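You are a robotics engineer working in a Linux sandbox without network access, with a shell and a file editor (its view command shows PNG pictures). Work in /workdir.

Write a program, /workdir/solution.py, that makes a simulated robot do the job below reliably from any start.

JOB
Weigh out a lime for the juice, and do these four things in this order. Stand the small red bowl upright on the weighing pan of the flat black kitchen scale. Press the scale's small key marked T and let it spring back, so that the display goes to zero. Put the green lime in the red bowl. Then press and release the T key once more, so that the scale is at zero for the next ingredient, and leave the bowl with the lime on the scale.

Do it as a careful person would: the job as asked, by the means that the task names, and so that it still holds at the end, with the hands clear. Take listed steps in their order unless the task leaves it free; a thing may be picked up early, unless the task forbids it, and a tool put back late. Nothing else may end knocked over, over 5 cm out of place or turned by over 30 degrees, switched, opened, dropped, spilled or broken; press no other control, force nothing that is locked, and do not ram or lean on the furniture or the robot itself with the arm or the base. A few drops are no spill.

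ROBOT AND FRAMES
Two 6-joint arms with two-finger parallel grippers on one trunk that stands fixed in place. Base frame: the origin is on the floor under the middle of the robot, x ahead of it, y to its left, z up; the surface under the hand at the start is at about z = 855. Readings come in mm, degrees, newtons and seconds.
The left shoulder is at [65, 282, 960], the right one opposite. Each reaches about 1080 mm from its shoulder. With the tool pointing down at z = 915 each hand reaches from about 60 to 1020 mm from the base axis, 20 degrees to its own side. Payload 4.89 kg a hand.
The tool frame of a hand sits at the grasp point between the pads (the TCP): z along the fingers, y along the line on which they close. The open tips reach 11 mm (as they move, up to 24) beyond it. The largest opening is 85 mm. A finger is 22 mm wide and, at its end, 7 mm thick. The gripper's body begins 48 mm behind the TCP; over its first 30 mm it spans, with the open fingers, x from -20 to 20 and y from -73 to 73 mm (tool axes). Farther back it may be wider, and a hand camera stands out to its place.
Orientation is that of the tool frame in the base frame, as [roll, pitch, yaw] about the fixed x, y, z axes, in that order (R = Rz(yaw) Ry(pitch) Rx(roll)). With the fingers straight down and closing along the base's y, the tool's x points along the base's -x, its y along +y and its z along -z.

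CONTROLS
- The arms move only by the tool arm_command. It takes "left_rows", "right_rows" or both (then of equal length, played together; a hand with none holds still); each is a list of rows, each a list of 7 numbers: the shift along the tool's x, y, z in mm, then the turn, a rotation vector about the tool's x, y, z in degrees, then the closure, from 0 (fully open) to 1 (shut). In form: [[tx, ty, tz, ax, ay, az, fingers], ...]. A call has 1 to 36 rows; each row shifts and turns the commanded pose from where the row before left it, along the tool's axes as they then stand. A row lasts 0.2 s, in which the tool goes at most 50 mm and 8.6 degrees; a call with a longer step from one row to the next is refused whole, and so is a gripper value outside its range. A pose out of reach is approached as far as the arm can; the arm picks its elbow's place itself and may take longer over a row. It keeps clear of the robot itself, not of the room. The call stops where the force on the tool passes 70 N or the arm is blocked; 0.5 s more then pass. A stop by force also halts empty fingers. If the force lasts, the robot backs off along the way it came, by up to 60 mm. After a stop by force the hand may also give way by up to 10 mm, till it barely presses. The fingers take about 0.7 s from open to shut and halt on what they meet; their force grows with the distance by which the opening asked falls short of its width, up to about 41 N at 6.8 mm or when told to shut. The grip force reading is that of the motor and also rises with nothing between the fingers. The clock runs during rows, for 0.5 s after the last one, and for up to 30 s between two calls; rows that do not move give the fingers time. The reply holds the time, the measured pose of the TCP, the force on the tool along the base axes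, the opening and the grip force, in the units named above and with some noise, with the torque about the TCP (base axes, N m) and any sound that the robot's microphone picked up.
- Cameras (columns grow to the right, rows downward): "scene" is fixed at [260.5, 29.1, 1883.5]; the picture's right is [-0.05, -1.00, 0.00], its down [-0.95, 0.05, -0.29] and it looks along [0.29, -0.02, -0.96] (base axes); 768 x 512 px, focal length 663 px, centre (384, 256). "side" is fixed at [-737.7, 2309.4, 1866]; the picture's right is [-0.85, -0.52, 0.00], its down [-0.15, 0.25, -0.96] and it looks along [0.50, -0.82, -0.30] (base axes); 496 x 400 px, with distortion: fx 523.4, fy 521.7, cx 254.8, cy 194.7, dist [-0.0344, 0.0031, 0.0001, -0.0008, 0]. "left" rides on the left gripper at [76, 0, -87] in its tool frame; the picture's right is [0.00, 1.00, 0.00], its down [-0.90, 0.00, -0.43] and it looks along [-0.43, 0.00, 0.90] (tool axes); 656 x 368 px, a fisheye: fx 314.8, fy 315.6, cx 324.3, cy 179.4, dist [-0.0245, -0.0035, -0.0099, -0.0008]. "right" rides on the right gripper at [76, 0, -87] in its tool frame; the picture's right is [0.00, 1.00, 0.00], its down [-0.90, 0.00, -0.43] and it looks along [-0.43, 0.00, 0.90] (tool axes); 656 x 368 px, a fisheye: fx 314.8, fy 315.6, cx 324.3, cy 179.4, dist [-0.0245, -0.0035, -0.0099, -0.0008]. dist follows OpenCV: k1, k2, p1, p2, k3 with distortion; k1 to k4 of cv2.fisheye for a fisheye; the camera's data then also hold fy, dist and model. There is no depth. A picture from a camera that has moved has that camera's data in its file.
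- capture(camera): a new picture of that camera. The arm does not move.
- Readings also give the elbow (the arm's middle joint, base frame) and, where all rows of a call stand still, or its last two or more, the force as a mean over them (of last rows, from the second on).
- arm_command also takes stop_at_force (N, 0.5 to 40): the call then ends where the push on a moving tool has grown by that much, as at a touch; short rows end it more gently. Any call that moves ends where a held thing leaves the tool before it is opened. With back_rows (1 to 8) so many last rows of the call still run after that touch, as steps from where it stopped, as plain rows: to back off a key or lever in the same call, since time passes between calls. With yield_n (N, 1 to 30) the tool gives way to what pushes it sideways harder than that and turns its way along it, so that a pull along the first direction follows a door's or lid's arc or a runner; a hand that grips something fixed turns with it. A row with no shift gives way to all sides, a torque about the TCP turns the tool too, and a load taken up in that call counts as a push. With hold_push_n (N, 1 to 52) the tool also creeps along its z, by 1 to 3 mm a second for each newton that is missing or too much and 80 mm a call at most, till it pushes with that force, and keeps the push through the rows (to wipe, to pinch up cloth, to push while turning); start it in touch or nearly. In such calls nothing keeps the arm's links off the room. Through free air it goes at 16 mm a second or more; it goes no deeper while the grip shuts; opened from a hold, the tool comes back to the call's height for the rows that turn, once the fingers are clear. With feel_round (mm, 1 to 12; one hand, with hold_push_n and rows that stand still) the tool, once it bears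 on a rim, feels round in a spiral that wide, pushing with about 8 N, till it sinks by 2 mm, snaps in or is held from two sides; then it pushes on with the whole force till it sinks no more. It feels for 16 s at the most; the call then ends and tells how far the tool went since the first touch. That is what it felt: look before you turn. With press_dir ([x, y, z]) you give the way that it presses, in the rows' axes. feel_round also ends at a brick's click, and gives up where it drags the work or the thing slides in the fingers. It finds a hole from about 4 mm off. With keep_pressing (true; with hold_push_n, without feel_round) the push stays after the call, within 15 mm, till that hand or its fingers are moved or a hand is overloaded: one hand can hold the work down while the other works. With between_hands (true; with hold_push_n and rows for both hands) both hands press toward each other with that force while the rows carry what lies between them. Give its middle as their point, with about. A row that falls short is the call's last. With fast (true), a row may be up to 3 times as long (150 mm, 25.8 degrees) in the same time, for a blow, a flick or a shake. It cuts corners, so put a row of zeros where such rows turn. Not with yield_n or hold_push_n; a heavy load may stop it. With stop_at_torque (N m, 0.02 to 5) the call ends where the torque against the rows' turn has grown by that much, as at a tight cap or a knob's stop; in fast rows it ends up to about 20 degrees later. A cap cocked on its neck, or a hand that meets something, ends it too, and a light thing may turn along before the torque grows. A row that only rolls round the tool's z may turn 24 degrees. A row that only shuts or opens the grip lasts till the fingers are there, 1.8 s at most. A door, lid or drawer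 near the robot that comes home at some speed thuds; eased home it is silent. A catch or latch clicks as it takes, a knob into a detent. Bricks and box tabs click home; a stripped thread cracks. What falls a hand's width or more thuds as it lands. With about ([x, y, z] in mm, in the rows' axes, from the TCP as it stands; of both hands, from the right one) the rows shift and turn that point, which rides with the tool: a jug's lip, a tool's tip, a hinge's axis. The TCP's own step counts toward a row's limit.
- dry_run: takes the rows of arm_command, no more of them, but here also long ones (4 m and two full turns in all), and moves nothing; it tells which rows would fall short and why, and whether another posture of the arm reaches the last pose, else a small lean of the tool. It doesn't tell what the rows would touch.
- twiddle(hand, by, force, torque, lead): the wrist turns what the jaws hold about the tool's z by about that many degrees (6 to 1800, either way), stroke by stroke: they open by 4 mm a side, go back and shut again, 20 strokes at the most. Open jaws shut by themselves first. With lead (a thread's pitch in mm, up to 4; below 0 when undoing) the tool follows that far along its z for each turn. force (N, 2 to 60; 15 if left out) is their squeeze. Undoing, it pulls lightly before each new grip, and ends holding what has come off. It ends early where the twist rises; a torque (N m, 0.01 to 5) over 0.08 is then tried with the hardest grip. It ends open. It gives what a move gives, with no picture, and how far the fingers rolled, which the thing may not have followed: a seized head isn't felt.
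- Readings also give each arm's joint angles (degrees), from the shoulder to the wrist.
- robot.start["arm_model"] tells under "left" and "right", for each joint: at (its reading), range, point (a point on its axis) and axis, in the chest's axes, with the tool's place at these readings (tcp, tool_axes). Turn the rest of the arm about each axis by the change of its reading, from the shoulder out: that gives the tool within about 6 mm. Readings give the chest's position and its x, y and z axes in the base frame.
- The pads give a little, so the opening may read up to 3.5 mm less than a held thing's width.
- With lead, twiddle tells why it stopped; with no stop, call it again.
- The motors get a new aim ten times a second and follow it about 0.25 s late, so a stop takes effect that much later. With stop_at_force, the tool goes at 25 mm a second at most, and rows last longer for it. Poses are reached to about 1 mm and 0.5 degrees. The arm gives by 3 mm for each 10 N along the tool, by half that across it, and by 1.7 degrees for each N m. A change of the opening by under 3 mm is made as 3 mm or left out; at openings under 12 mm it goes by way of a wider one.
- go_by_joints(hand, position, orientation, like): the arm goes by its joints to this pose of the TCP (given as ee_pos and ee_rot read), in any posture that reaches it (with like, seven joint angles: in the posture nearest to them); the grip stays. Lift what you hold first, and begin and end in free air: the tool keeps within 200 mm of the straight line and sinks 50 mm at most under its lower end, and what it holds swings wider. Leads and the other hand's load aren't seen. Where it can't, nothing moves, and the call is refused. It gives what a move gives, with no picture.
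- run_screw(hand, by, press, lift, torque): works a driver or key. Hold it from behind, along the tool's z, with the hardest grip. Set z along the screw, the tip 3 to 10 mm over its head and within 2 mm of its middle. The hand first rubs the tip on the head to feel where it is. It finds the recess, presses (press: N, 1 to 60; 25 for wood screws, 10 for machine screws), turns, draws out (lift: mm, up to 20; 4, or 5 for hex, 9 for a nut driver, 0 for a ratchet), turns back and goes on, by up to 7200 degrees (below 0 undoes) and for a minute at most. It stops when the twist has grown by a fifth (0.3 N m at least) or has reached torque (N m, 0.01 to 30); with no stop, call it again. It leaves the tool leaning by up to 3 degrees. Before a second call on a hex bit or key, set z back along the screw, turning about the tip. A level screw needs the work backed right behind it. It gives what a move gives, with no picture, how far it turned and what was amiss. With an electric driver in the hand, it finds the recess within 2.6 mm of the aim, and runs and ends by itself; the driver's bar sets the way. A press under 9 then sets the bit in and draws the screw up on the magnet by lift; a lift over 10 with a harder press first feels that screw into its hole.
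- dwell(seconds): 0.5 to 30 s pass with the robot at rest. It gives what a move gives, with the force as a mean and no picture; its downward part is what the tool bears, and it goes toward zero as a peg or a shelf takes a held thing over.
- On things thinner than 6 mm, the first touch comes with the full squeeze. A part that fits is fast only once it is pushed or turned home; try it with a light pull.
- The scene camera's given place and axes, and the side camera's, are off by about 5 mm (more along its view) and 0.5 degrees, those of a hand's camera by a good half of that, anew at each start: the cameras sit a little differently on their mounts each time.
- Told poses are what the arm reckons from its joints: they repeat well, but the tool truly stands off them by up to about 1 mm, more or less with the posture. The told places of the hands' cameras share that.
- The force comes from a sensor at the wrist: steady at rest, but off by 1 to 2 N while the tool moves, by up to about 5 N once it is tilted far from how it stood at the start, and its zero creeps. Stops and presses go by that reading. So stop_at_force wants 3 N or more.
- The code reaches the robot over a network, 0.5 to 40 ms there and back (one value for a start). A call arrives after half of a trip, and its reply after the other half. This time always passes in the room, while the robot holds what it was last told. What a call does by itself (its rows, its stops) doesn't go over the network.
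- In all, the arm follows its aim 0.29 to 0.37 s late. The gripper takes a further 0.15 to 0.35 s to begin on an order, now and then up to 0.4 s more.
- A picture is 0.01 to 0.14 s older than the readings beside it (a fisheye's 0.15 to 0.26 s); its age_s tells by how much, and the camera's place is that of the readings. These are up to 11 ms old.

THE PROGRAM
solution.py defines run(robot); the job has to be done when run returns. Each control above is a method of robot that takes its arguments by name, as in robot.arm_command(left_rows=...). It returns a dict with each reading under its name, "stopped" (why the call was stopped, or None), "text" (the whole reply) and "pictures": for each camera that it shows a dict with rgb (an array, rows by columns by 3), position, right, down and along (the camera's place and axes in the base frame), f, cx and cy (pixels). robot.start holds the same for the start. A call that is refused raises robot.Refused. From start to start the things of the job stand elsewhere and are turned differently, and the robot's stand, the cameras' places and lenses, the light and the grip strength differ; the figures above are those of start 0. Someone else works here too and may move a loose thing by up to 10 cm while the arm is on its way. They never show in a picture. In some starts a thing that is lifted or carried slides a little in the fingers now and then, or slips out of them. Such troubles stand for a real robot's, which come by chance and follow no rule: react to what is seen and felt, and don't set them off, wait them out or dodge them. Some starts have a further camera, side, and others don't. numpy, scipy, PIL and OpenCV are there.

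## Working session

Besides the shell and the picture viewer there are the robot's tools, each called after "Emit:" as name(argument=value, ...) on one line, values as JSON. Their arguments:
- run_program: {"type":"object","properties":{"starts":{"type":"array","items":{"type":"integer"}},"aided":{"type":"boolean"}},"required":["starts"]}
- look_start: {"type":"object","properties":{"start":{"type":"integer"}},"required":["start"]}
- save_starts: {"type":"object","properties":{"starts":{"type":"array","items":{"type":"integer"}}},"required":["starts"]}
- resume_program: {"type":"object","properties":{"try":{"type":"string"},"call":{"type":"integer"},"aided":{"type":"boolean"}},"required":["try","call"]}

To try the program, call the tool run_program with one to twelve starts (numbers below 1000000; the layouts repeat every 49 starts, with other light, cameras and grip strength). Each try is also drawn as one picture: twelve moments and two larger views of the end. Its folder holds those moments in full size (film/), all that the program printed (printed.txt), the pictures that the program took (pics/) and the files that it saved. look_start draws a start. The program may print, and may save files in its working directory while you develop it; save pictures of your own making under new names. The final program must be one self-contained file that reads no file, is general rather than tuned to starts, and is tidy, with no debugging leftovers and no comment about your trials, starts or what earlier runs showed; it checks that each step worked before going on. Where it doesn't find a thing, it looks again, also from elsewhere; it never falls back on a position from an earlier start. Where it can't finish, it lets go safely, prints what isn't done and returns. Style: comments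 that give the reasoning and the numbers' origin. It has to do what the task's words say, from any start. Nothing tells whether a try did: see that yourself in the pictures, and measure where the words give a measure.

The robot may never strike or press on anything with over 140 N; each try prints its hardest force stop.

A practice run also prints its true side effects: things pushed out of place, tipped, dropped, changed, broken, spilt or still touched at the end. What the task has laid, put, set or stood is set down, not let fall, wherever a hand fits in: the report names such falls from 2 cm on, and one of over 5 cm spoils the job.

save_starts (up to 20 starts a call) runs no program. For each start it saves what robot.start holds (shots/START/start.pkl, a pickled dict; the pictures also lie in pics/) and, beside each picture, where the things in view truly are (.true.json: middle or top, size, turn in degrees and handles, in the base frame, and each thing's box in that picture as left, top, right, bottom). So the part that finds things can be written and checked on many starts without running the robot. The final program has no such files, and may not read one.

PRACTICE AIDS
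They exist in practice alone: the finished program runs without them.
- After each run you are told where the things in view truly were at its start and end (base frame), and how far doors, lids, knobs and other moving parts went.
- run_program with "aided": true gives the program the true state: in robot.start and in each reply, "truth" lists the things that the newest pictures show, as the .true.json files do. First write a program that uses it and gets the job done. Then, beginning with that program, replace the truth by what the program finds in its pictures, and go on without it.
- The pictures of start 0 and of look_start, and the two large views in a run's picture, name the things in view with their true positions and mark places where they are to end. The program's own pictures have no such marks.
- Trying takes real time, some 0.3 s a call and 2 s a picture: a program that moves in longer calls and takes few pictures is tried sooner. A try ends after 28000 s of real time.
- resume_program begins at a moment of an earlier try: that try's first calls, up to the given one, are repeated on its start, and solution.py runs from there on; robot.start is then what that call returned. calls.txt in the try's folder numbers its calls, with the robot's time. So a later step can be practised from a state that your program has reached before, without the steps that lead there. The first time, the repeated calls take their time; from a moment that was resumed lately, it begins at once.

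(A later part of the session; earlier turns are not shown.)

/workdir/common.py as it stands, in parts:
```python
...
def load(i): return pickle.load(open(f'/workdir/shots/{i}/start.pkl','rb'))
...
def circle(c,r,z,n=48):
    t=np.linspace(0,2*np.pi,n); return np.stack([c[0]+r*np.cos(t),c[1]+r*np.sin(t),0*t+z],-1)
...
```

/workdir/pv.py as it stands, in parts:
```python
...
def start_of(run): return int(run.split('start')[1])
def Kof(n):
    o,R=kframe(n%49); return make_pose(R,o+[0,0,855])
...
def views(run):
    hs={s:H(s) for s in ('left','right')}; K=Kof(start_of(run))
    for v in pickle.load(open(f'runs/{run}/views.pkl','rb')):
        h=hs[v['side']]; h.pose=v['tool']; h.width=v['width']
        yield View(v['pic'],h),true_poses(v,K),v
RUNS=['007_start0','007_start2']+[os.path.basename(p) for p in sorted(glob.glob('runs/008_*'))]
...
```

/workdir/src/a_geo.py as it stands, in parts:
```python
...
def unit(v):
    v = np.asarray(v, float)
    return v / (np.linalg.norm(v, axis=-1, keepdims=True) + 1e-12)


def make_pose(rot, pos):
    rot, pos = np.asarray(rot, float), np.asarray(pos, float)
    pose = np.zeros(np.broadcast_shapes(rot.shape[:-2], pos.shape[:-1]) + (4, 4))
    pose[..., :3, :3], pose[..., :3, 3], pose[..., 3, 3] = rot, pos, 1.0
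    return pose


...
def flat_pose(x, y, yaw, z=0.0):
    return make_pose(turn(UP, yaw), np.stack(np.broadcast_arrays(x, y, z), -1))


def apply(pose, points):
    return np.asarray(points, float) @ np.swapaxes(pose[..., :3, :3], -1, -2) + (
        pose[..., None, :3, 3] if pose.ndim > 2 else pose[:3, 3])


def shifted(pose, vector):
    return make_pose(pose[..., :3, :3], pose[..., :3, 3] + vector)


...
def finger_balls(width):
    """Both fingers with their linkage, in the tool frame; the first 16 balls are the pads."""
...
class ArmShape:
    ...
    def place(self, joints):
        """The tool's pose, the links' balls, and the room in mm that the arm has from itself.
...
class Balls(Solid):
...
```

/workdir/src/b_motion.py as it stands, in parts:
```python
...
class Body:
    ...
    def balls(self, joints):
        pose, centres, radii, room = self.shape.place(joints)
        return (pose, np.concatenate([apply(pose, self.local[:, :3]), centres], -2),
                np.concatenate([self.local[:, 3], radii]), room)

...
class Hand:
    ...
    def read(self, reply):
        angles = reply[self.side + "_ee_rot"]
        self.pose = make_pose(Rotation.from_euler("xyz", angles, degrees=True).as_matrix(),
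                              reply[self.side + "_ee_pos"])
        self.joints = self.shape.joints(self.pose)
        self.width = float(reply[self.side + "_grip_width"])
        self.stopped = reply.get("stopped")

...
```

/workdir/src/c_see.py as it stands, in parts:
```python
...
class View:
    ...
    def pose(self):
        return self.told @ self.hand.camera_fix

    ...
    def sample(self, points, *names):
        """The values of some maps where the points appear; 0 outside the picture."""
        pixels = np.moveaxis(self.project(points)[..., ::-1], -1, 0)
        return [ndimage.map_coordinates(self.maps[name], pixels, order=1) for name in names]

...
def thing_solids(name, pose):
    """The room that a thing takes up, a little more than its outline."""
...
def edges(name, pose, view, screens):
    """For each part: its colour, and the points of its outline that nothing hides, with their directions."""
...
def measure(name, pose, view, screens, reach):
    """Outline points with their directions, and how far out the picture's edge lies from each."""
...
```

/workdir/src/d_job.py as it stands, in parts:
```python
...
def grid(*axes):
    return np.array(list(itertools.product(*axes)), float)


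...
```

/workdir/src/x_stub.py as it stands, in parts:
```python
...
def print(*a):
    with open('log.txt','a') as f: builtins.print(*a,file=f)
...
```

```bash
cd /workdir && cat src/c_see.py src/x_stub.py pv.py fake.py common.py build.sh lg.sh vv.py
```

```text
# ---------------------------------------------------------------------------
# Pictures
# ---------------------------------------------------------------------------

def ramp(value, low, high):
    return np.clip((value - low) / (high - low), 0, 1)


class View:
    """One picture of a hand camera, as maps that tell how well each pixel fits a colour."""

    def __init__(self, picture, hand):
        self.hand, self.lens = hand, {key: picture[key] for key in ("f", "fy", "cx", "cy", "dist")}
        self.told = camera_pose(picture)
        self.rgb = picture["rgb"].astype(np.float32)
        height, width = self.rgb.shape[:2]

        # Of no use are the corners outside the fisheye's circle, and the hand's own fingers.
        rows, columns = np.mgrid[:height, :width]
        blind = (np.hypot(columns - picture["cx"], rows - picture["cy"]) > 0.48 * width).astype(np.uint8)
        balls = finger_balls(np.clip(hand.width, 0, 85))
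        centres = apply(hand.pose, balls[:, :3])
        sizes = picture["f"] * (balls[:, 3] + 2) / np.linalg.norm(centres - self.eye, axis=1)
        fingers = np.zeros_like(blind)
        for pixel, size in zip(self.project(centres), sizes):
            cv2.circle(fingers, tuple(int(value) for value in pixel), int(size), 1, -1)
        blind |= cv2.morphologyEx(fingers, cv2.MORPH_CLOSE, np.ones((13, 13), np.uint8))
        self.maps = {"open": 1 - blind.astype(np.float32)}

        # Ratios of the channels don't change with the light's strength; the greys give its cast.
        log = np.log(cv2.GaussianBlur(self.rgb, (0, 0), 0.9) + 4)
        red, blue, bright = log[..., 0] - log[..., 1], log[..., 2] - log[..., 1], log.max(-1)
        grey = (blind == 0) & (np.hypot(red, blue) < 0.3)
        if grey.sum() > 2000:
            red, blue = red - np.median(red[grey]), blue - np.median(blue[grey])
        dark = (np.percentile(bright[blind == 0], 65) - bright) / 0.6
        self.maps.update(
            red=ramp(red + np.minimum(blue, 0), 0.25, 1.0),
            green=ramp(-blue, 0.15, 0.5) * ramp(-red, -0.25, -0.1),
            orange=ramp(-blue, 0.15, 0.5) * ramp(red, 0.1, 0.28),
            teal=ramp(-red, 0.1, 0.35) * ramp(blue, -0.25, -0.12),
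            lilac=ramp(np.minimum(blue, 2.5 * red + 0.05), 0.04, 0.14) * ramp(-dark, -1.3, -0.6) * ramp(-red, -0.4, -0.25),
            dark=dark, bright=-dark)

    @property
    def pose(self):
        return self.told @ self.hand.camera_fix

    @property
    def eye(self):
        return self.pose[:3, 3]

    def project(self, points):
        x, y, z = np.moveaxis((points - self.eye) @ self.pose[:3, :3], -1, 0)
        across = np.hypot(x, y) + 1e-9
        # The lens polynomial turns back on itself far outside the picture.
        angle = np.minimum(np.arctan2(across, z), 1.3)
        bent = angle * np.polyval([*self.lens["dist"][::-1], 1], angle ** 2) / across
        return np.stack([self.lens["cx"] + self.lens["f"] * x * bent, self.lens["cy"] + self.lens["fy"] * y * bent], -1)

    def sample(self, points, *names):
        """The values of some maps where the points appear; 0 outside the picture."""
        pixels = np.moveaxis(self.project(points)[..., ::-1], -1, 0)
        return [ndimage.map_coordinates(self.maps[name], pixels, order=1) for name in names]

    def outline(self, corners, count):
        """Points spread along the outline of a convex body, and the outward direction across the sight."""
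        rays = corners - self.eye
        ahead = unit(rays.mean(0))
        right = unit(np.cross(ahead, self.pose[:3, 1] + 0.01 * self.pose[:3, 2]))
        flat = rays @ np.stack([right, np.cross(ahead, right)], -1) / np.maximum(rays @ ahead, 1.0)[:, None]
        hull = cv2.convexHull((1e3 * flat).astype(np.float32), returnPoints=False)[:, 0]
        hull = np.append(hull, hull[0])
        length = np.concatenate([[0], np.cumsum(np.linalg.norm(np.diff(flat[hull], axis=0), axis=1))])
        ticks = (np.arange(count) + 0.5) * length[-1] / count
        points = np.stack([np.interp(ticks, length, column) for column in corners[hull].T], -1)
        along = np.diff(corners[hull], axis=0)[np.searchsorted(length, ticks) - 1]
        normals = unit(np.cross(along, points - self.eye))
        return points, normals * np.sign(((points - corners.mean(0)) * normals).sum(-1, keepdims=True))

    def hidden(self, points, solids):
        """Which points lie behind one of the solids."""
        rays = points[..., None, :] + np.linspace(0.03, 0.85, 24)[:, None] * (self.eye - points)[..., None, :]
        return np.any([(solid.distance(rays) < 2).any(-1) for solid in solids] + [points[..., 2] < 0], 0)


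# ---------------------------------------------------------------------------
# What the things look like
# ---------------------------------------------------------------------------

def lathe(*rings, centre=(0, 0)):
    """Corners of a round body with the given (radius, height) rings."""
    angle = np.radians(np.arange(0, 360, 7.5))
    return np.vstack([np.column_stack([centre[0] + radius * np.cos(angle), centre[1] + radius * np.sin(angle),
                                       np.full(len(angle), height)]) for radius, height in rings])


def slab(xs, ys, rounding, *heights):
    return np.vstack([lathe(*((rounding, height) for height in heights), centre=(x, y))
                      for x in (xs[0] + rounding, xs[1] - rounding) for y in (ys[0] + rounding, ys[1] - rounding)])


# A convex part: its corners, its colour, how many points of its outline are used, and which of
# them count, by the upward share of the outward direction (the rest meet other parts).
Part = collections.namedtuple("Part", "corners colour count rising", defaults=(1.1,))
# A thing: its parts, and points that surely show the first part's colour.
Looks = collections.namedtuple("Looks", "parts core")


def spine(*heights):
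    return np.array([(0, 0, height) for height in heights], float)


# Sizes in mm, from the foot's middle. The scale's origin is the middle of its pan, with x
# pointing away from the display.
LOOKS = {
    "scale": Looks([Part(slab((-126, 87), (-82, 82), 12, 4, 18), "dark", 40),
                    Part(slab((-116, -92), (-30, 30), 0.5, 18.3), "bright", 28)], lathe((55, 18))[::6]),
    "bowl": Looks([Part(lathe((24, 0), (41, 14), (50, 31)), "red", 48)], lathe((24, 18))[::8]),
    "lime": Looks([Part(lathe(*((19.5 * math.sin(a), 21 - 21 * math.cos(a)) for a in np.linspace(0.2, 2.94, 9))),
                        "green", 28)], lathe((7, 21))[::12]),
    "holder": Looks([Part(lathe((37, 0), (37, 170)), "orange", 48, 0.25)], spine(10, 50, 90, 130, 160)),
    "brush": Looks([Part(lathe((17, 0), (17, 120)), "teal", 36)], spine(10, 35, 60, 85, 110)),
    "blender": Looks([Part(lathe((71, 150), (71, 184)), "dark", 40, 0.25),
                      Part(lathe((82, 0), (82, 15)), "dark", 56, -0.1)], spine(40, 90, 130, 150, 165)),
    "juicer": Looks([Part(lathe((98, 15), (103, 170), (90, 240)), "lilac", 56, 0.25)],
                    np.vstack([lathe((50, 70))[::12], lathe((50, 180))[::12]])),
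}


def thing_solids(name, pose):
    """The room that a thing takes up, a little more than its outline."""
    xy = pose[:3, 3]
    if name == "scale":
        return [Box(pose, [-128, -85, 0], [92, 85, 19]).weighted(2.0)]
    if name == "bowl":
        return [Dish(pose).weighted(2.5)]
    if name == "lime":
        return [Balls([xy + 21 * UP], [21]).weighted(1.5)]
    if name == "holder":
        return [Post(xy, 37, 0, 210), Post(xy, 60, 205, 315)]
    if name == "brush":
        return [Post(xy, 22, 0, 120)]
    if name == "blender":
        # Foot, body, jar, dial and handle.
        return [Post(xy, 86, 0, 80), Post(xy, 81, 0, 120), Post(xy, 75, 0, 410),
                Post(apply(pose, [-90, 0, 0]), 27, 45, 105), Post(apply(pose, [16, -98, 0]), 25, 200, 370)]
    return [Post(xy, 103, 0, 430), Post(xy, 118, 50, 95)]


def edges(name, pose, view, screens):
    """For each part: its colour, and the points of its outline that nothing hides, with their directions."""
    for part in LOOKS[name].parts:
        corners = apply(pose, part.corners)
        if np.linalg.norm(corners - view.eye, axis=1).min() < 30 or (corners.mean(0) - view.eye) @ view.pose[:3, 2] < 0:
            continue
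        points, normals = view.outline(corners, part.count)
        keep = (normals[:, 2] < part.rising) & ~view.hidden(points, screens)
        yield part.colour, points[keep], normals[keep]


def contrast(name, pose, views, screens, shifts, spread):
    """How clearly the outline shows (up to 1) for each shift of the pose, and how much of it is in sight."""
    total, seen = np.zeros(len(shifts)), np.zeros(len(shifts))
    for view in views:
        for colour, points, normals in edges(name, pose, view, screens):
            pairs = points + shifts[:, None] + spread * np.array([-1, 1])[:, None, None, None] * normals
            (inner, outer), usable = view.sample(pairs, colour, "open")
            usable = usable.min(0) > 0.9
            total += (np.clip(inner - outer, -1, 1) * usable).sum(-1)
            seen += usable.sum(-1)
    count = sum(part.count for part in LOOKS[name].parts)
    # A few points in sight prove little, however well they fit.
    return total / (seen + 0.15 * count), seen / count


def measure(name, pose, view, screens, reach):
    """Outline points with their directions, and how far out the picture's edge lies from each."""
    found = [np.empty((0, 7))]
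    for colour, points, normals in edges(name, pose, view, screens):
        if len(points):
            step = 0.5 * np.linalg.norm(points - view.eye, axis=1).mean() / view.lens["f"]
            ticks = step * np.arange(-int(reach / step) - 8, int(reach / step) + 9)
            values, usable = view.sample(points[:, None] + ticks[:, None] * normals[:, None], colour, "open")
            # The fall across 2 pixels on either side of each place.
            fall = ndimage.correlate1d(values, np.array([1, 1, 1, 1, 0, -1, -1, -1, -1]) / 4)[:, 5:-5]
            fall *= ndimage.minimum_filter1d(usable, 9)[:, 5:-5] > 0.9
            peak = 1 + np.argmax(fall[:, 1:-1], 1)
            before, top, after = np.take_along_axis(fall, peak[:, None] + [-1, 0, 1], 1).T
            good = (top > 0.3) & (top >= np.maximum(before, after)) & (np.minimum(before, after) > 0)
            offset = ticks[5 + peak] + step * (after - before) / (2 * (2 * top - before - after) + 1e-6)
            found.append(np.column_stack([points, normals, offset])[good])
    return np.vstack(found)

import pickle,builtins
def print(*a):
    with open('log.txt','a') as f: builtins.print(*a,file=f)
def thing_solids(name, pose):
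    at = lambda x, y: apply(pose, [x, y, 0])
    xy = pose[:3, 3]
    if name == "blender":
        return [Post(xy, 86, 0, 80), Post(xy, 81, 0, 120), Post(xy, 75, 0, 410), Post(at(-90, 0), 27, 45, 105), Post(at(16, -98), 25, 200, 370)]
    if name == "holder":
        return [Post(xy, 37, 0, 210), Post(xy, 60, 205, 315)]
    if name == "brush":
        return [Post(xy, 22, 0, 120)]
    if name == "juicer":
        return [Post(xy, 103, 0, 430), Post(xy, 118, 50, 95)]
    if name == "lime":
        return [Balls([xy], [21]).weighted(1.5)]
    if name == "scale":
        return [Box(pose, [-128, -85, 0], [92, 85, 19]).weighted(2)]
    if name == "bowl":
        return [Dish(pose).weighted(2.5)]

class Kitchen:
    def __init__(self, robot):
        self.robot = robot; self.poses = {}; self.frame = None; self.views = []; self.T={}; self.low=[]
        self.add(robot.start, None)
        p=self.T['kitchen scale pan']; K=self.K=flat_pose(p['top'][0],p['top'][1],p['yaw']+90,855)
        self.frame=K@flat_pose(-150,0,0)
    def add(self, reply, hand):
        tr=reply['truth']; tr=tr['things'] if isinstance(tr,dict) else tr
        for t in tr: self.T[t['name']]=t
        if hand:
            self.views.append(dict(pic=reply['pictures'][hand.side],side=hand.side,tool=hand.pose.copy(),width=hand.width,truth=tr,held=bool(hand.load),joints={h.side:h.joints for h in self.hands}))
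            pickle.dump(self.views,open('views.pkl','wb'))
            K=self.K
            for n,x,y,a in (('blender',67,445,10),('holder',74,720,0),('brush',192,565,0),('juicer',95,897,0)): self.poses[n]=K@flat_pose(x,y,a)
            p=self.T['kitchen scale pan']; self.poses['scale']=flat_pose(p['top'][0],p['top'][1],p['yaw']+90,855)
            b=self.T.get('dip bowl')
            if b: self.poses['bowl']=flat_pose(*b['centre'][:2],0,b['foot_top_z'][0])
            b=self.T.get('lime')
            if b: self.poses['lime']=make_pose(np.eye(3),b['centre'])
            self.low=[Box(K,[-138,162,0],[-66,278,33]).weighted(1.5)]
            print('   see',hand.side,[(n,self.T[n]['centre'],self.T[n]['tilt']) for n in ('dip bowl','lime','kitchen scale') if n in self.T])
    def solids(self, without=(), surveyed=True):
        F=self.frame
        S=[Box(F,[0,-3000,-900],[900,3000,0]).weighted(2.5)]
        if not surveyed: return S+[Box(F,[10,-3000,0],[900,3000,1500])]
        right=(np.linalg.inv(F)@self.poses['scale'])[1,3]-110; left=(np.linalg.inv(F)@self.poses['juicer'])[1,3]+125
        S+=[Box(F,[445,-3000,0],[900,3000,1500]).weighted(2),Box(F,[400,-3000,120],[900,3000,1500]),Box(F,[125,-3000,470],[900,3000,1500]),Box(F,[88,-3000,515],[900,3000,1500]),
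            Box(F,[125,-3000,0],[900,right,1500]),Box(F,[88,-3000,345],[900,right,1500]),Box(F,[88,left,0],[900,3000,1500])]
        for n,p in self.poses.items():
            if n not in without: S+=thing_solids(n,p)
        return S+self.low
# offline helpers for perception
import os,sys,time,pickle,glob; os.environ['OMP_NUM_THREADS']='1'; os.environ['OPENBLAS_NUM_THREADS']='1'
from common import load,truth,kframe,IDS,bgr
for f in ('a_geo','b_motion','c_see','c_kitchen'):
    if os.path.exists(f'src/{f}.py'): exec(open(f'src/{f}.py').read())
class H:
    def __init__(s,side): s.side=side; s.camera_fix=np.eye(4); s.load=[]
def start_of(run): return int(run.split('start')[1])
def Kof(n):
    o,R=kframe(n%49); return make_pose(R,o+[0,0,855])
def true_poses(v,K):
    T={t['name']:t for t in v['truth']}
    P={n:K@flat_pose(x,y,a) for n,x,y,a in (('scale',0,0,0),('blender',67,445,10),('holder',73.5,720,0),('brush',192,565,0),('juicer',95,897,0))}
    for n,m in (('bowl','dip bowl'),('lime','lime')):
        if m in T and not (v['held'] and np.linalg.norm(v['tool'][:3,3]-T[m]['centre'])<75): P[n]=flat_pose(*T[m]['centre'][:2],0,T[m]['centre'][2]-(16 if n=='bowl' else 21))
    return P
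def views(run):
    hs={s:H(s) for s in ('left','right')}; K=Kof(start_of(run))
    for v in pickle.load(open(f'runs/{run}/views.pkl','rb')):
        h=hs[v['side']]; h.pose=v['tool']; h.width=v['width']
        yield View(v['pic'],h),true_poses(v,K),v
RUNS=['007_start0','007_start2']+[os.path.basename(p) for p in sorted(glob.glob('runs/008_*'))]
def show(view,P,sc=2,g=0.7):
    im=bgr({'rgb':view.rgb.astype(np.uint8)},sc,g); m=cv2.resize(view.maps['open'],None,fx=sc,fy=sc)>0.5
    im[~m]=im[~m]*0.6+np.array([60,0,0])
    for n,p in P.items():
        scr=[s for o,q in P.items() if o!=n for s in thing_solids(o,q) if o not in('scale',)]
        for col,pts,nr in edges(n,p,view,scr):
            for uv in view.project(pts): cv2.circle(im,tuple(int(x) for x in ((uv+.5)*sc-.5).round()),1,(0,255,0),-1)
        m=measure(n,p,view,scr,6)
        for uv in view.project(m[:,:3]+m[:,3:6]*m[:,6:]): cv2.circle(im,tuple(int(x) for x in ((uv+.5)*sc-.5).round()),1,(255,0,255),-1)
    return im
# kinematic stand-in for the robot (truth only), to test the planning offline
import os,sys,time; os.environ['OMP_NUM_THREADS']='1'; os.environ['OPENBLAS_NUM_THREADS']='1'
from common import load,truth
src=open('solution.py').read().replace("pickle.dump(self.views,open('views.pkl','wb'))","pass"); exec(src)
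class Fake:
    def __init__(s,i):
        s.start=load(i); T=truth(i); s.T={n:T[n][0] for n in ('dip bowl','lime','kitchen scale pan')}; s.start['truth']=list(s.T.values())
        s.P={h:make_pose(Rotation.from_euler('xyz',s.start[h+'_ee_rot'],degrees=True).as_matrix(),s.start[h+'_ee_pos']) for h in ('left','right')}; s.w={'left':85,'right':85}; s.held=None; s.rows=0; s.calls=0
    def reply(s,st=None):
        r={'stopped':st,'truth':list(s.T.values()),'pictures':{'left':None,'right':None}}
        for h in s.P: r[h+'_ee_pos']=s.P[h][:3,3]; r[h+'_ee_rot']=Rotation.from_matrix(s.P[h][:3,:3]).as_euler('xyz',degrees=True); r[h+'_grip_width']=s.w[h]
        return r
    def capture(s,camera): return s.reply()
    def arm_command(s,left_rows=None,right_rows=None,**o):
        h='left' if left_rows else 'right'; s.calls+=1; st=None
        assert len(left_rows or right_rows)<=36
        for r in left_rows or right_rows:
            assert np.linalg.norm(r[:3])<=50 and np.linalg.norm(r[3:6])<=8.6,r
            s.rows+=1; s.P[h]=s.P[h]@make_pose(Rotation.from_rotvec(r[3:6],degrees=True).as_matrix(),r[:3]); w=85*(1-r[6])
            if w<s.w[h]-1 and not s.held:
                for n,d in (('dip bowl',70),('lime',25)):
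                    if np.linalg.norm(s.P[h][:3,3]-s.T[n]['centre'])<d and w<35 and not s.held and (n=='lime')==(w>5): s.held=n,h,apply(np.linalg.inv(s.P[h]),s.T[n]['centre'])
            if w>s.w[h]+1 and s.held:
                n=s.held[0]; t=s.T[n]; on=np.hypot(*(np.array(t['centre'])-s.T['kitchen scale pan']['top'])[:2])<60
                t['centre']=[*t['centre'][:2],(871 if n=='dip bowl' else 876+4*on)+18*on]; t['foot_top_z']=[855+18*on,0]; s.held=None
            s.w[h]=w
            if s.held and s.held[1]==h:
                s.T[s.held[0]]['centre']=apply(s.P[h],s.held[2]).round().tolist()
        return s.reply(st)
for i in map(int,sys.argv[1:]):
    f=Fake(i); t=time.time(); print('=====',i)
    try: run(f)
    except GiveUp as e: print('GIVEUP',e)
    print('done',i,f.rows,'rows',f.calls,'calls',round(time.time()-t),'s')
import pickle,json,glob,os,numpy as np
def load(i): return pickle.load(open(f'/workdir/shots/{i}/start.pkl','rb'))
def truth(i):
    T={}
    for f in glob.glob(f'/workdir/shots/{i}/pics/*.true.json'):
        for t in json.load(open(f))['things']:
            T.setdefault(t['name'],[])
            if not any((u.get('centre')==t.get('centre') and u.get('top')==t.get('top')) for u in T[t['name']]): T[t['name']].append(t)
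    return T
def kframe(i):
    T=truth(i); p=T['kitchen scale pan'][0]; a=np.radians(p['yaw']+90)
    R=np.array([[np.cos(a),-np.sin(a),0],[np.sin(a),np.cos(a),0],[0,0,1]])
    return np.array([p['top'][0],p['top'][1],0.]),R
IDS=sorted(int(x) for x in os.listdir('/workdir/shots'))
import cv2
def project(cam,P):
    P=np.asarray(P,float); d=P-np.asarray(cam['position'])
    x=d@np.asarray(cam['right']); y=d@np.asarray(cam['down']); z=d@np.asarray(cam['along'])
    fx=cam['f']; fy=cam.get('fy',fx)
    if cam.get('model')=='fisheye':
        r=np.hypot(x,y)+1e-9; th=np.arctan2(r,z); k=cam['dist']
        td=th*(1+k[0]*th**2+k[1]*th**4+k[2]*th**6+k[3]*th**8); u=x/r*td; v=y/r*td; ok=th<1.35
    else:
        u=x/z; v=y/z; ok=z>10
        if 'dist' in cam:
            k=cam['dist']; r2=u*u+v*v; s=1+k[0]*r2+k[1]*r2**2+k[4]*r2**3; ok&=r2<2
            u,v=u*s+2*k[2]*u*v+k[3]*(r2+2*u*u), v*s+k[2]*(r2+2*v*v)+2*k[3]*u*v
    return np.stack([cam['cx']+fx*u,cam['cy']+fy*v],-1),ok
def seg(a,b,n=30): return np.linspace(a,b,n)
def circle(c,r,z,n=48):
    t=np.linspace(0,2*np.pi,n); return np.stack([c[0]+r*np.cos(t),c[1]+r*np.sin(t),0*t+z],-1)
def boxl(lo,hi):
    L=[]
    for ax in range(3):
        o=[a for a in range(3) if a!=ax]
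        for i in (lo,hi):
            for j in (lo,hi):
                a=np.array(lo,float); a[o[0]]=i[o[0]]; a[o[1]]=j[o[1]]; b=a.copy(); b[ax]=hi[ax]; L.append(seg(a,b))
    return L
def draw(im,cam,lines,sc=1,col=(0,255,0)):
    for l in lines:
        uv,ok=project(cam,l); uv=(uv+0.5)*sc-0.5
        for k in range(len(uv)-1):
            if ok[k] and ok[k+1] and np.abs(uv[k:k+2]).max()<1e4:
                cv2.line(im,tuple(int(x) for x in (uv[k]*16).round()),tuple(int(x) for x in (uv[k+1]*16).round()),col,1,cv2.LINE_AA,4)
def bgr(cam,sc=1,g=1.0):
    im=np.ascontiguousarray(cam['rgb'][:,:,::-1])
    if g!=1: im=((im/255.)**g*255).astype(np.uint8)
    return cv2.resize(im,None,fx=sc,fy=sc,interpolation=cv2.INTER_CUBIC) if sc!=1 else im
#!/bin/sh
cd /workdir
cat src/a_geo.py src/b_motion.py ${1:-src/x_stub.py} src/d_job.py > solution.py
#!/bin/sh
# compact log of a run
sed -e "s/the force on the tool changed by as much as was asked.*/FORCE/" -e "s/('dip bowl', /B/; s/('lime', /L/; s/('kitchen scale', /S/; s/\.0,/,/g; s/\.0\]/]/g; s/  *\[\]$//; s/stop_at_force/saf/; s/ {} / /" runs/$1/log.txt
import pickle,sys,numpy as np,cv2
from common import *
run=sys.argv[1]; V=pickle.load(open(f'runs/{run}/views.pkl','rb'))
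ids=list(map(int,sys.argv[2:]))
ims=[bgr(V[i]['pic'],1,0.7) for i in ids]
for im,i in zip(ims,ids): cv2.putText(im,str(i),(5,20),0,0.7,(0,255,255),2)
while len(ims)%2: ims.append(0*ims[0])
cv2.imwrite('v/a.png',np.vstack([np.hstack(ims[k:k+2]) for k in range(0,len(ims),2)]))
```

```bash
cd /workdir && ls runs && python3 vv.py 008_start70 0 1 2 3 4 5
```

```text
004_start0
005_start2
006_start0
006_start13
006_start2
007_start0
007_start2
008_start62
008_start70
008_start73
008_start76
008_start85
008_start87
008_start88
008_start96
009_start62
010_start0
011_start0
012_start0
013_start62
014_start62
015_start0
```

View /workdir/v/a.png

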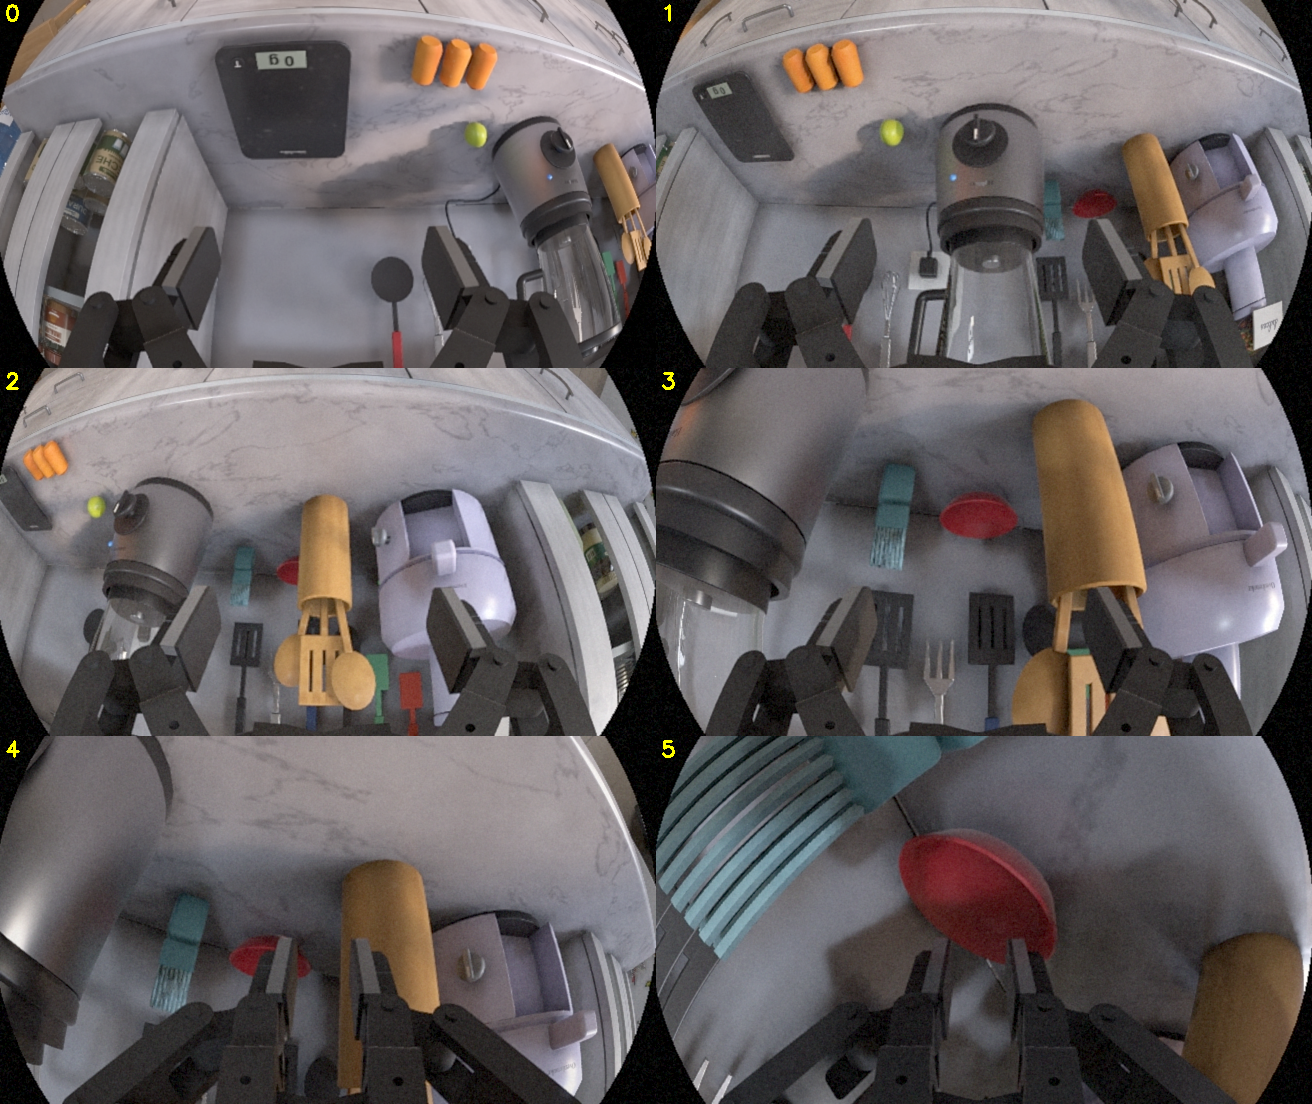

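```bash
cd /workdir && python3 - <<'EOF'
import re
s=open('src/c_see.py').read()
s=s.replace("""        balls = finger_balls(np.clip(hand.width, 0, 85))
        centres = apply(hand.pose, balls[:, :3])
        sizes = picture["f"] * (balls[:, 3] + 2) / np.linalg.norm(centres - self.eye, axis=1)
""","""        balls = np.vstack([finger_balls(np.clip(hand.width, 0, 85)), [(20, y, -62, 12) for y in range(-30, 31, 10)]])
        centres = apply(hand.pose, balls[:, :3])
        sizes = picture["f"] * (1.4 * balls[:, 3] + 2) / np.linalg.norm(centres - self.eye, axis=1)
""")
i=s.index("def measure(")
s=s[:i]+'''def measure(name, pose, view, screens, reach):
    """Outline points with their directions, and how far out the picture's edge lies from each."""
    found = [np.empty((0, 7))]
    for colour, points, normals in edges(name, pose, view, screens):
        if len(points):
            step = 0.5 * np.linalg.norm(points - view.eye, axis=1).mean() / view.lens["f"]
            ticks = step * np.arange(-int(reach / step) - 8, int(reach / step) + 9)
            values, usable = view.sample(points[:, None] + ticks[:, None] * normals[:, None], colour, "open")
            # The fall across 2 pixels on either side of each place.
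            fall = ndimage.correlate1d(values, np.array([1, 1, 1, 1, 0, -1, -1, -1, -1]) / 4)[:, 5:-5]
            fall *= ndimage.minimum_filter1d(usable, 9)[:, 5:-5] > 0.9
            peak = 1 + np.argmax(fall[:, 1:-1], 1)
            before, top, after = np.take_along_axis(fall, peak[:, None] + [-1, 0, 1], 1).T
            good = (top > 0.3) & (top >= np.maximum(before, after)) & (np.minimum(before, after) > 0)
            offset = ticks[5 + peak] + step * (after - before) / (2 * (2 * top - before - after) + 1e-6)
            found.append(np.column_stack([points, normals, offset])[good])
    return np.vstack(found)


class Sighting:
    """A thing's outline in one view: points of the thing, and the planes of sight on which they were seen."""

    def __init__(self, name, pose, view, screens, reach):
        points, normals, offsets = np.hsplit(measure(name, pose, view, screens, reach), [3, 6])
        rays = unit(points + offsets * normals - view.eye)
        self.view, self.points = view, apply(np.linalg.inv(pose), points)
        self.planes = unit(normals - rays * (normals * rays).sum(-1, keepdims=True)) @ view.pose[:3, :3]
        # An edge is good to about a pixel, the arm's pose and the thing's sizes to about a millimetre.
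        self.noise = np.hypot(np.linalg.norm(points - view.eye, axis=1) / view.lens["f"], 1.0)

    def misfit(self, pose):
        """The points' distances from their planes, and their slopes by the thing's place and the camera's."""
        seen = apply(np.linalg.inv(self.view.pose) @ pose, self.points)
        normals = self.planes @ self.view.pose[:3, :3].T
        swing = np.cross(self.points @ pose[:3, :3].T, normals)[:, 2:]
        slopes = np.hstack([normals[:, :2], swing, -self.planes, np.cross(self.planes, seen)])
        return (seen * self.planes).sum(-1) / self.noise, slopes / self.noise[:, None]


class Stay:
    """A thing for as long as it stands in one place, and the sightings of it there."""

    def __init__(self, name, pose, sightings=()):
        self.name, self.pose, self.sightings = name, pose, list(sightings)


def adjust(stays, hands=()):
    """Moves the things, and the given hands' cameras on their mounts, till all sightings agree."""
    # A camera sits some 2.5 mm and 0.3 degrees off its told place; a thing is only kept from leaping.
    stiffness = np.concatenate([np.tile([0.002, 0.002, 30.0], len(stays)),
                                np.tile(np.repeat([2.5, math.radians(0.3)], 3) ** -2.0, len(hands))])
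    first = 3 * len(stays)
    for softness in (8.0, 4.0, 2.0, 1.5, 1.5):
        normal, pull = np.diag(stiffness), np.zeros(len(stiffness))
        for k, hand in enumerate(hands):
            pull[first + 6 * k:][:6] = [*hand.camera_fix[:3, 3], *Rotation.from_matrix(hand.camera_fix[:3, :3]).as_rotvec()]
        pull *= stiffness
        for k, stay in enumerate(stays):
            for sighting in stay.sightings:
                columns = [*range(3 * k, 3 * k + 3)]
                if sighting.view.hand in hands:
                    columns += [*first + 6 * hands.index(sighting.view.hand) + np.arange(6)]
                errors, slopes = sighting.misfit(stay.pose)
                # Stray edges count little; a sighting's points share their errors, and count as 12 at most.
                weights = 12 / max(len(errors), 12) / (1 + (errors / softness) ** 2)
                slopes = slopes[:, :len(columns)]
                normal[np.ix_(columns, columns)] += slopes.T @ (weights[:, None] * slopes)
                pull[columns] += slopes.T @ (weights * errors)
        step = -np.linalg.solve(normal, pull)
        for stay, (x, y, yaw) in zip(stays, step[:first].reshape(-1, 3)):
            stay.pose = shifted(stay.pose, [x, y, 0]) @ flat_pose(0, 0, math.degrees(yaw))
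        for hand, change in zip(hands, step[first:].reshape(-1, 6)):
            hand.camera_fix = hand.camera_fix @ make_pose(Rotation.from_rotvec(change[3:]).as_matrix(), change[:3])
'''
open('src/c_see.py','w').write(s)
EOF
cat > cal.py <<'EOF'
from pv import *
import collections
RES=collections.defaultdict(list); POS=collections.defaultdict(list)
for run in RUNS:
    VV=list(views(run)); K=Kof(start_of(run)); hands=list({v.hand for v,_,_ in VV})
    stays={}
    def key(n,p): return (n,)+tuple(p[:3,3].round()) if n in('bowl','lime') else (n,)
    for reach in (7,4,3):
        for s in stays.values(): s.sightings=[]
        for view,P,raw in VV:
            for n,p in P.items():
                st=stays.setdefault(key(n,p),Stay(n,p)); st.true=p
                scr=[s for o,q in P.items() if o!=n and o!='scale' and (n,o)!=('bowl','bowl') for s in thing_solids(o,q)]
                if raw['held']: scr.append(Balls([raw['tool'][:3,3]+20*raw['tool'][:3,2]],[65]))
                sg=Sighting(n,st.pose,view,scr,reach)
                if len(sg.points)>=10: st.sightings.append(sg)
        adjust(list(stays.values()),hands)
    print(run,[(h.side,h.camera_fix[:3,3].round(1).tolist(),Rotation.from_matrix(h.camera_fix[:3,:3]).as_rotvec(degrees=True).round(2).tolist()) for h in hands])
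    for k,st in stays.items():
        if not st.sightings: continue
        d=np.linalg.inv(st.true)@st.pose if st.name=='scale' else None
        e=(st.pose[:3,3]-st.true[:3,3])@K[:3,:3]
        POS[st.name].append([*e[:2],len(st.sightings),math.degrees(d[1,0]) if d is not None else 0])
        for sg in st.sightings:
            r=-sg.misfit(st.pose)[0]*sg.noise
            nw=sg.planes@sg.view.pose[:3,:3].T
            pk=sg.points@(st.pose[:3,:3].T@K[:3,:3])
            RES[st.name].append(np.column_stack([pk,nw@K[:3,:3],r,sg.noise]))
pickle.dump({k:np.vstack(v) for k,v in RES.items()},open('v/res.pkl','wb'))
for n,v in POS.items():
    v=np.array(v); print(n,len(v),'mean',v.mean(0).round(2),'sd',v.std(0).round(2),'max',np.abs(v).max(0).round(1))
EOF
time python3 cal.py
```

```text
007_start0 [('left', [1.2, -0.1, 0.1], [0.24, -0.17, -0.05]), ('right', [0.9, -1.2, -2.4], [-0.16, -0.27, 0.21])]
007_start2 [('left', [1.1, 2.4, -1.5], [0.05, -0.13, -0.19]), ('right', [-1.1, 1.4, 9.5], [0.15, -0.0, -0.15])]
008_start62 [('left', [-0.2, 3.2, 3.5], [-0.13, 0.11, -0.27]), ('right', [-1.2, 2.8, 3.8], [0.35, -0.22, 0.0])]
008_start70 [('right', [0.5, 1.2, 0.1], [0.06, 0.08, 0.27]), ('left', [0.4, 3.6, 0.3], [0.02, -0.1, -0.4])]
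008_start73 [('right', [1.7, 0.3, 2.0], [0.05, -0.09, 0.17]), ('left', [0.5, -1.9, 3.0], [-0.04, -0.21, 0.36])]
008_start76 [('right', [2.7, 1.6, -0.9], [0.32, 0.29, 0.14]), ('left', [3.0, 2.7, 6.6], [0.48, 0.19, 0.24])]
008_start85 [('left', [1.2, 0.8, 0.2], [0.13, -0.32, 0.06]), ('right', [0.4, 3.9, -1.3], [0.26, 0.13, -0.05])]
008_start87 [('right', [-0.1, 1.0, -1.3], [-0.15, 0.29, -0.16]), ('left', [-2.1, 0.4, 2.7], [0.02, -0.12, -0.27])]
008_start88 [('right', [0.4, -0.4, 4.0], [-0.1, -0.19, -0.11]), ('left', [1.7, 2.3, -3.3], [-0.36, -0.31, -0.06])]
008_start96 [('right', [-0.7, 0.2, 3.7], [-0.16, -0.2, -0.25]), ('left', [-0.5, -1.0, 3.4], [0.08, -0.11, -0.03])]
scale 10 mean [ 0.61 -0.49 12.8   0.1 ] sd [1.08 1.45 3.68 0.32] max [ 3.3  3.2 17.   0.7]
blender 10 mean [-0.16 -0.3  10.1   0.  ] sd [0.81 1.11 1.97 0.  ] max [ 1.9  1.7 14.   0. ]
holder 10 mean [0.45 0.39 6.7  0.  ] sd [0.69 1.22 1.19 0.  ] max [1.4 2.6 9.  0. ]
brush 10 mean [-1.29 -0.66  4.6   0.  ] sd [1.73 1.05 1.56 0.  ] max [3.4 2.5 8.  0. ]
bowl 31 mean [-0.8   0.24  3.42  0.  ] sd [0.98 1.47 1.56 0.  ] max [2.6 4.2 5.  0. ]
lime 19 mean [-1.03  0.35  4.79  0.  ] sd [0.97 1.31 3.09 0.  ] max [2.6 3.1 9.  0. ]
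juicer 6 mean [1.6  7.36 1.17 0.  ] sd [3.38 2.16 0.37 0.  ] max [ 8.2 10.1  2.   0. ]
real	0m10.426s
user	0m9.881s
sys	0m0.486s
```

```bash
cd /workdir && cat > calp.py <<'EOF'
import pickle,numpy as np,matplotlib; matplotlib.use('Agg'); import matplotlib.pyplot as plt
R=pickle.load(open('v/res.pkl','rb'))
fig,ax=plt.subplots(4,4,figsize=(17,13)); ax=ax.ravel(); k=0
for n,a in R.items():
    if n=='scale':
        for z in (0,1):
            m=(a[:,2]>10)==z; c=ax[k].scatter(a[m,0],a[m,1],c=a[m,6],vmin=-3,vmax=3,cmap='coolwarm',s=8); ax[k].set_title(f'scale top={z}'); k+=1
        continue
    ax[k].scatter(a[:,2]+np.random.randn(len(a))*0.3,a[:,6],s=3,c=a[:,5],cmap='coolwarm',vmin=-1,vmax=1); ax[k].set_title(n+' z'); ax[k].grid(); k+=1
    ax[k].scatter(np.degrees(np.arctan2(a[:,1],a[:,0]))%360,a[:,6],s=3,c=a[:,2],cmap='viridis'); ax[k].set_title(n+' az'); ax[k].grid(); k+=1
plt.tight_layout(); plt.savefig('v/a.png',dpi=80)
EOF
python3 calp.py
```

```text
Traceback (most recent call last):
  File "/workdir/calp.py", line 1, in <module>
    import pickle,numpy as np,matplotlib; matplotlib.use('Agg'); import matplotlib.pyplot as plt
    ^^^^^^^^^^^^^^^^^^^^^^^^^^^^^^^^^^^^
ModuleNotFoundError: No module named 'matplotlib'
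```

View /workdir/v/a.png

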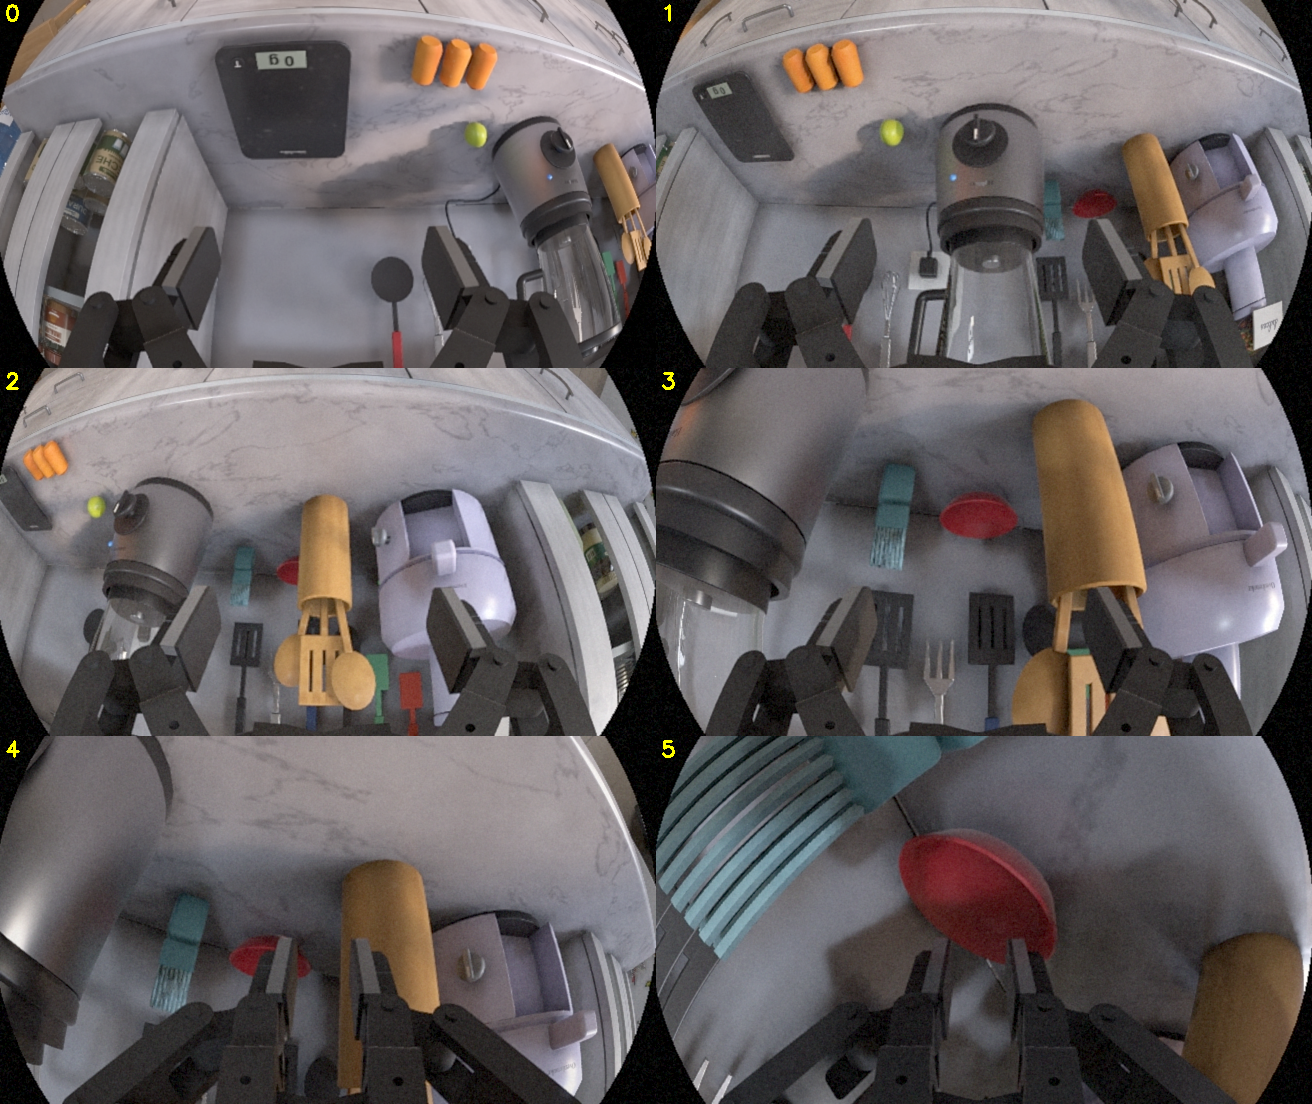

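```bash
cd /workdir && cat > calp.py <<'EOF'
import pickle,numpy as np,cv2
R=pickle.load(open('v/res.pkl','rb'))
def plot(x,y,c,title,xr=None,yr=(-5,5)):
    W,H=340,250; im=np.full((H,W,3),255,np.uint8); xr=xr or (x.min()-2,x.max()+2)
    X=(x-xr[0])/(xr[1]-xr[0])*W; Y=H-(y-yr[0])/(yr[1]-yr[0])*H
    if yr==(-5,5):
        for g in range(-4,5): cv2.line(im,(0,int(H-(g+5)/10*H)),(W,int(H-(g+5)/10*H)),(200,200,200) if g else (0,0,0),1)
    col=cv2.applyColorMap((np.clip(c,0,1)*255).astype(np.uint8)[:,None],cv2.COLORMAP_JET)[:,0]
    for a,b,k in zip(X,Y,col): cv2.circle(im,(int(a),int(b)),1,tuple(map(int,k)),-1)
    cv2.putText(im,f'{title} {xr[0]:.0f}..{xr[1]:.0f}',(3,14),0,0.5,(0,0,0),1); im[:,0]=0; im[0]=0
    return im
P=[]
for n,a in R.items():
    if n=='scale':
        for z in (0,1):
            m=(a[:,2]>10)==z; P.append(plot(a[m,0],a[m,1],a[m,6]/6+.5,f'scale top={z}',(-135,100),(-90,90)))
        continue
    P.append(plot(a[:,2]+np.random.randn(len(a))*0.3,a[:,6],a[:,5]/2+.5,n+' z (col nz)'))
    P.append(plot(np.degrees(np.arctan2(a[:,1],a[:,0]))%360,a[:,6],a[:,2]/a[:,2].max(),n+' az (col z)',(0,360)))
while len(P)%4: P.append(0*P[0])
cv2.imwrite('v/a.png',np.vstack([np.hstack(P[k:k+4]) for k in range(0,len(P),4)]))
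EOF
python3 calp.py
```

```text
(no output)
```

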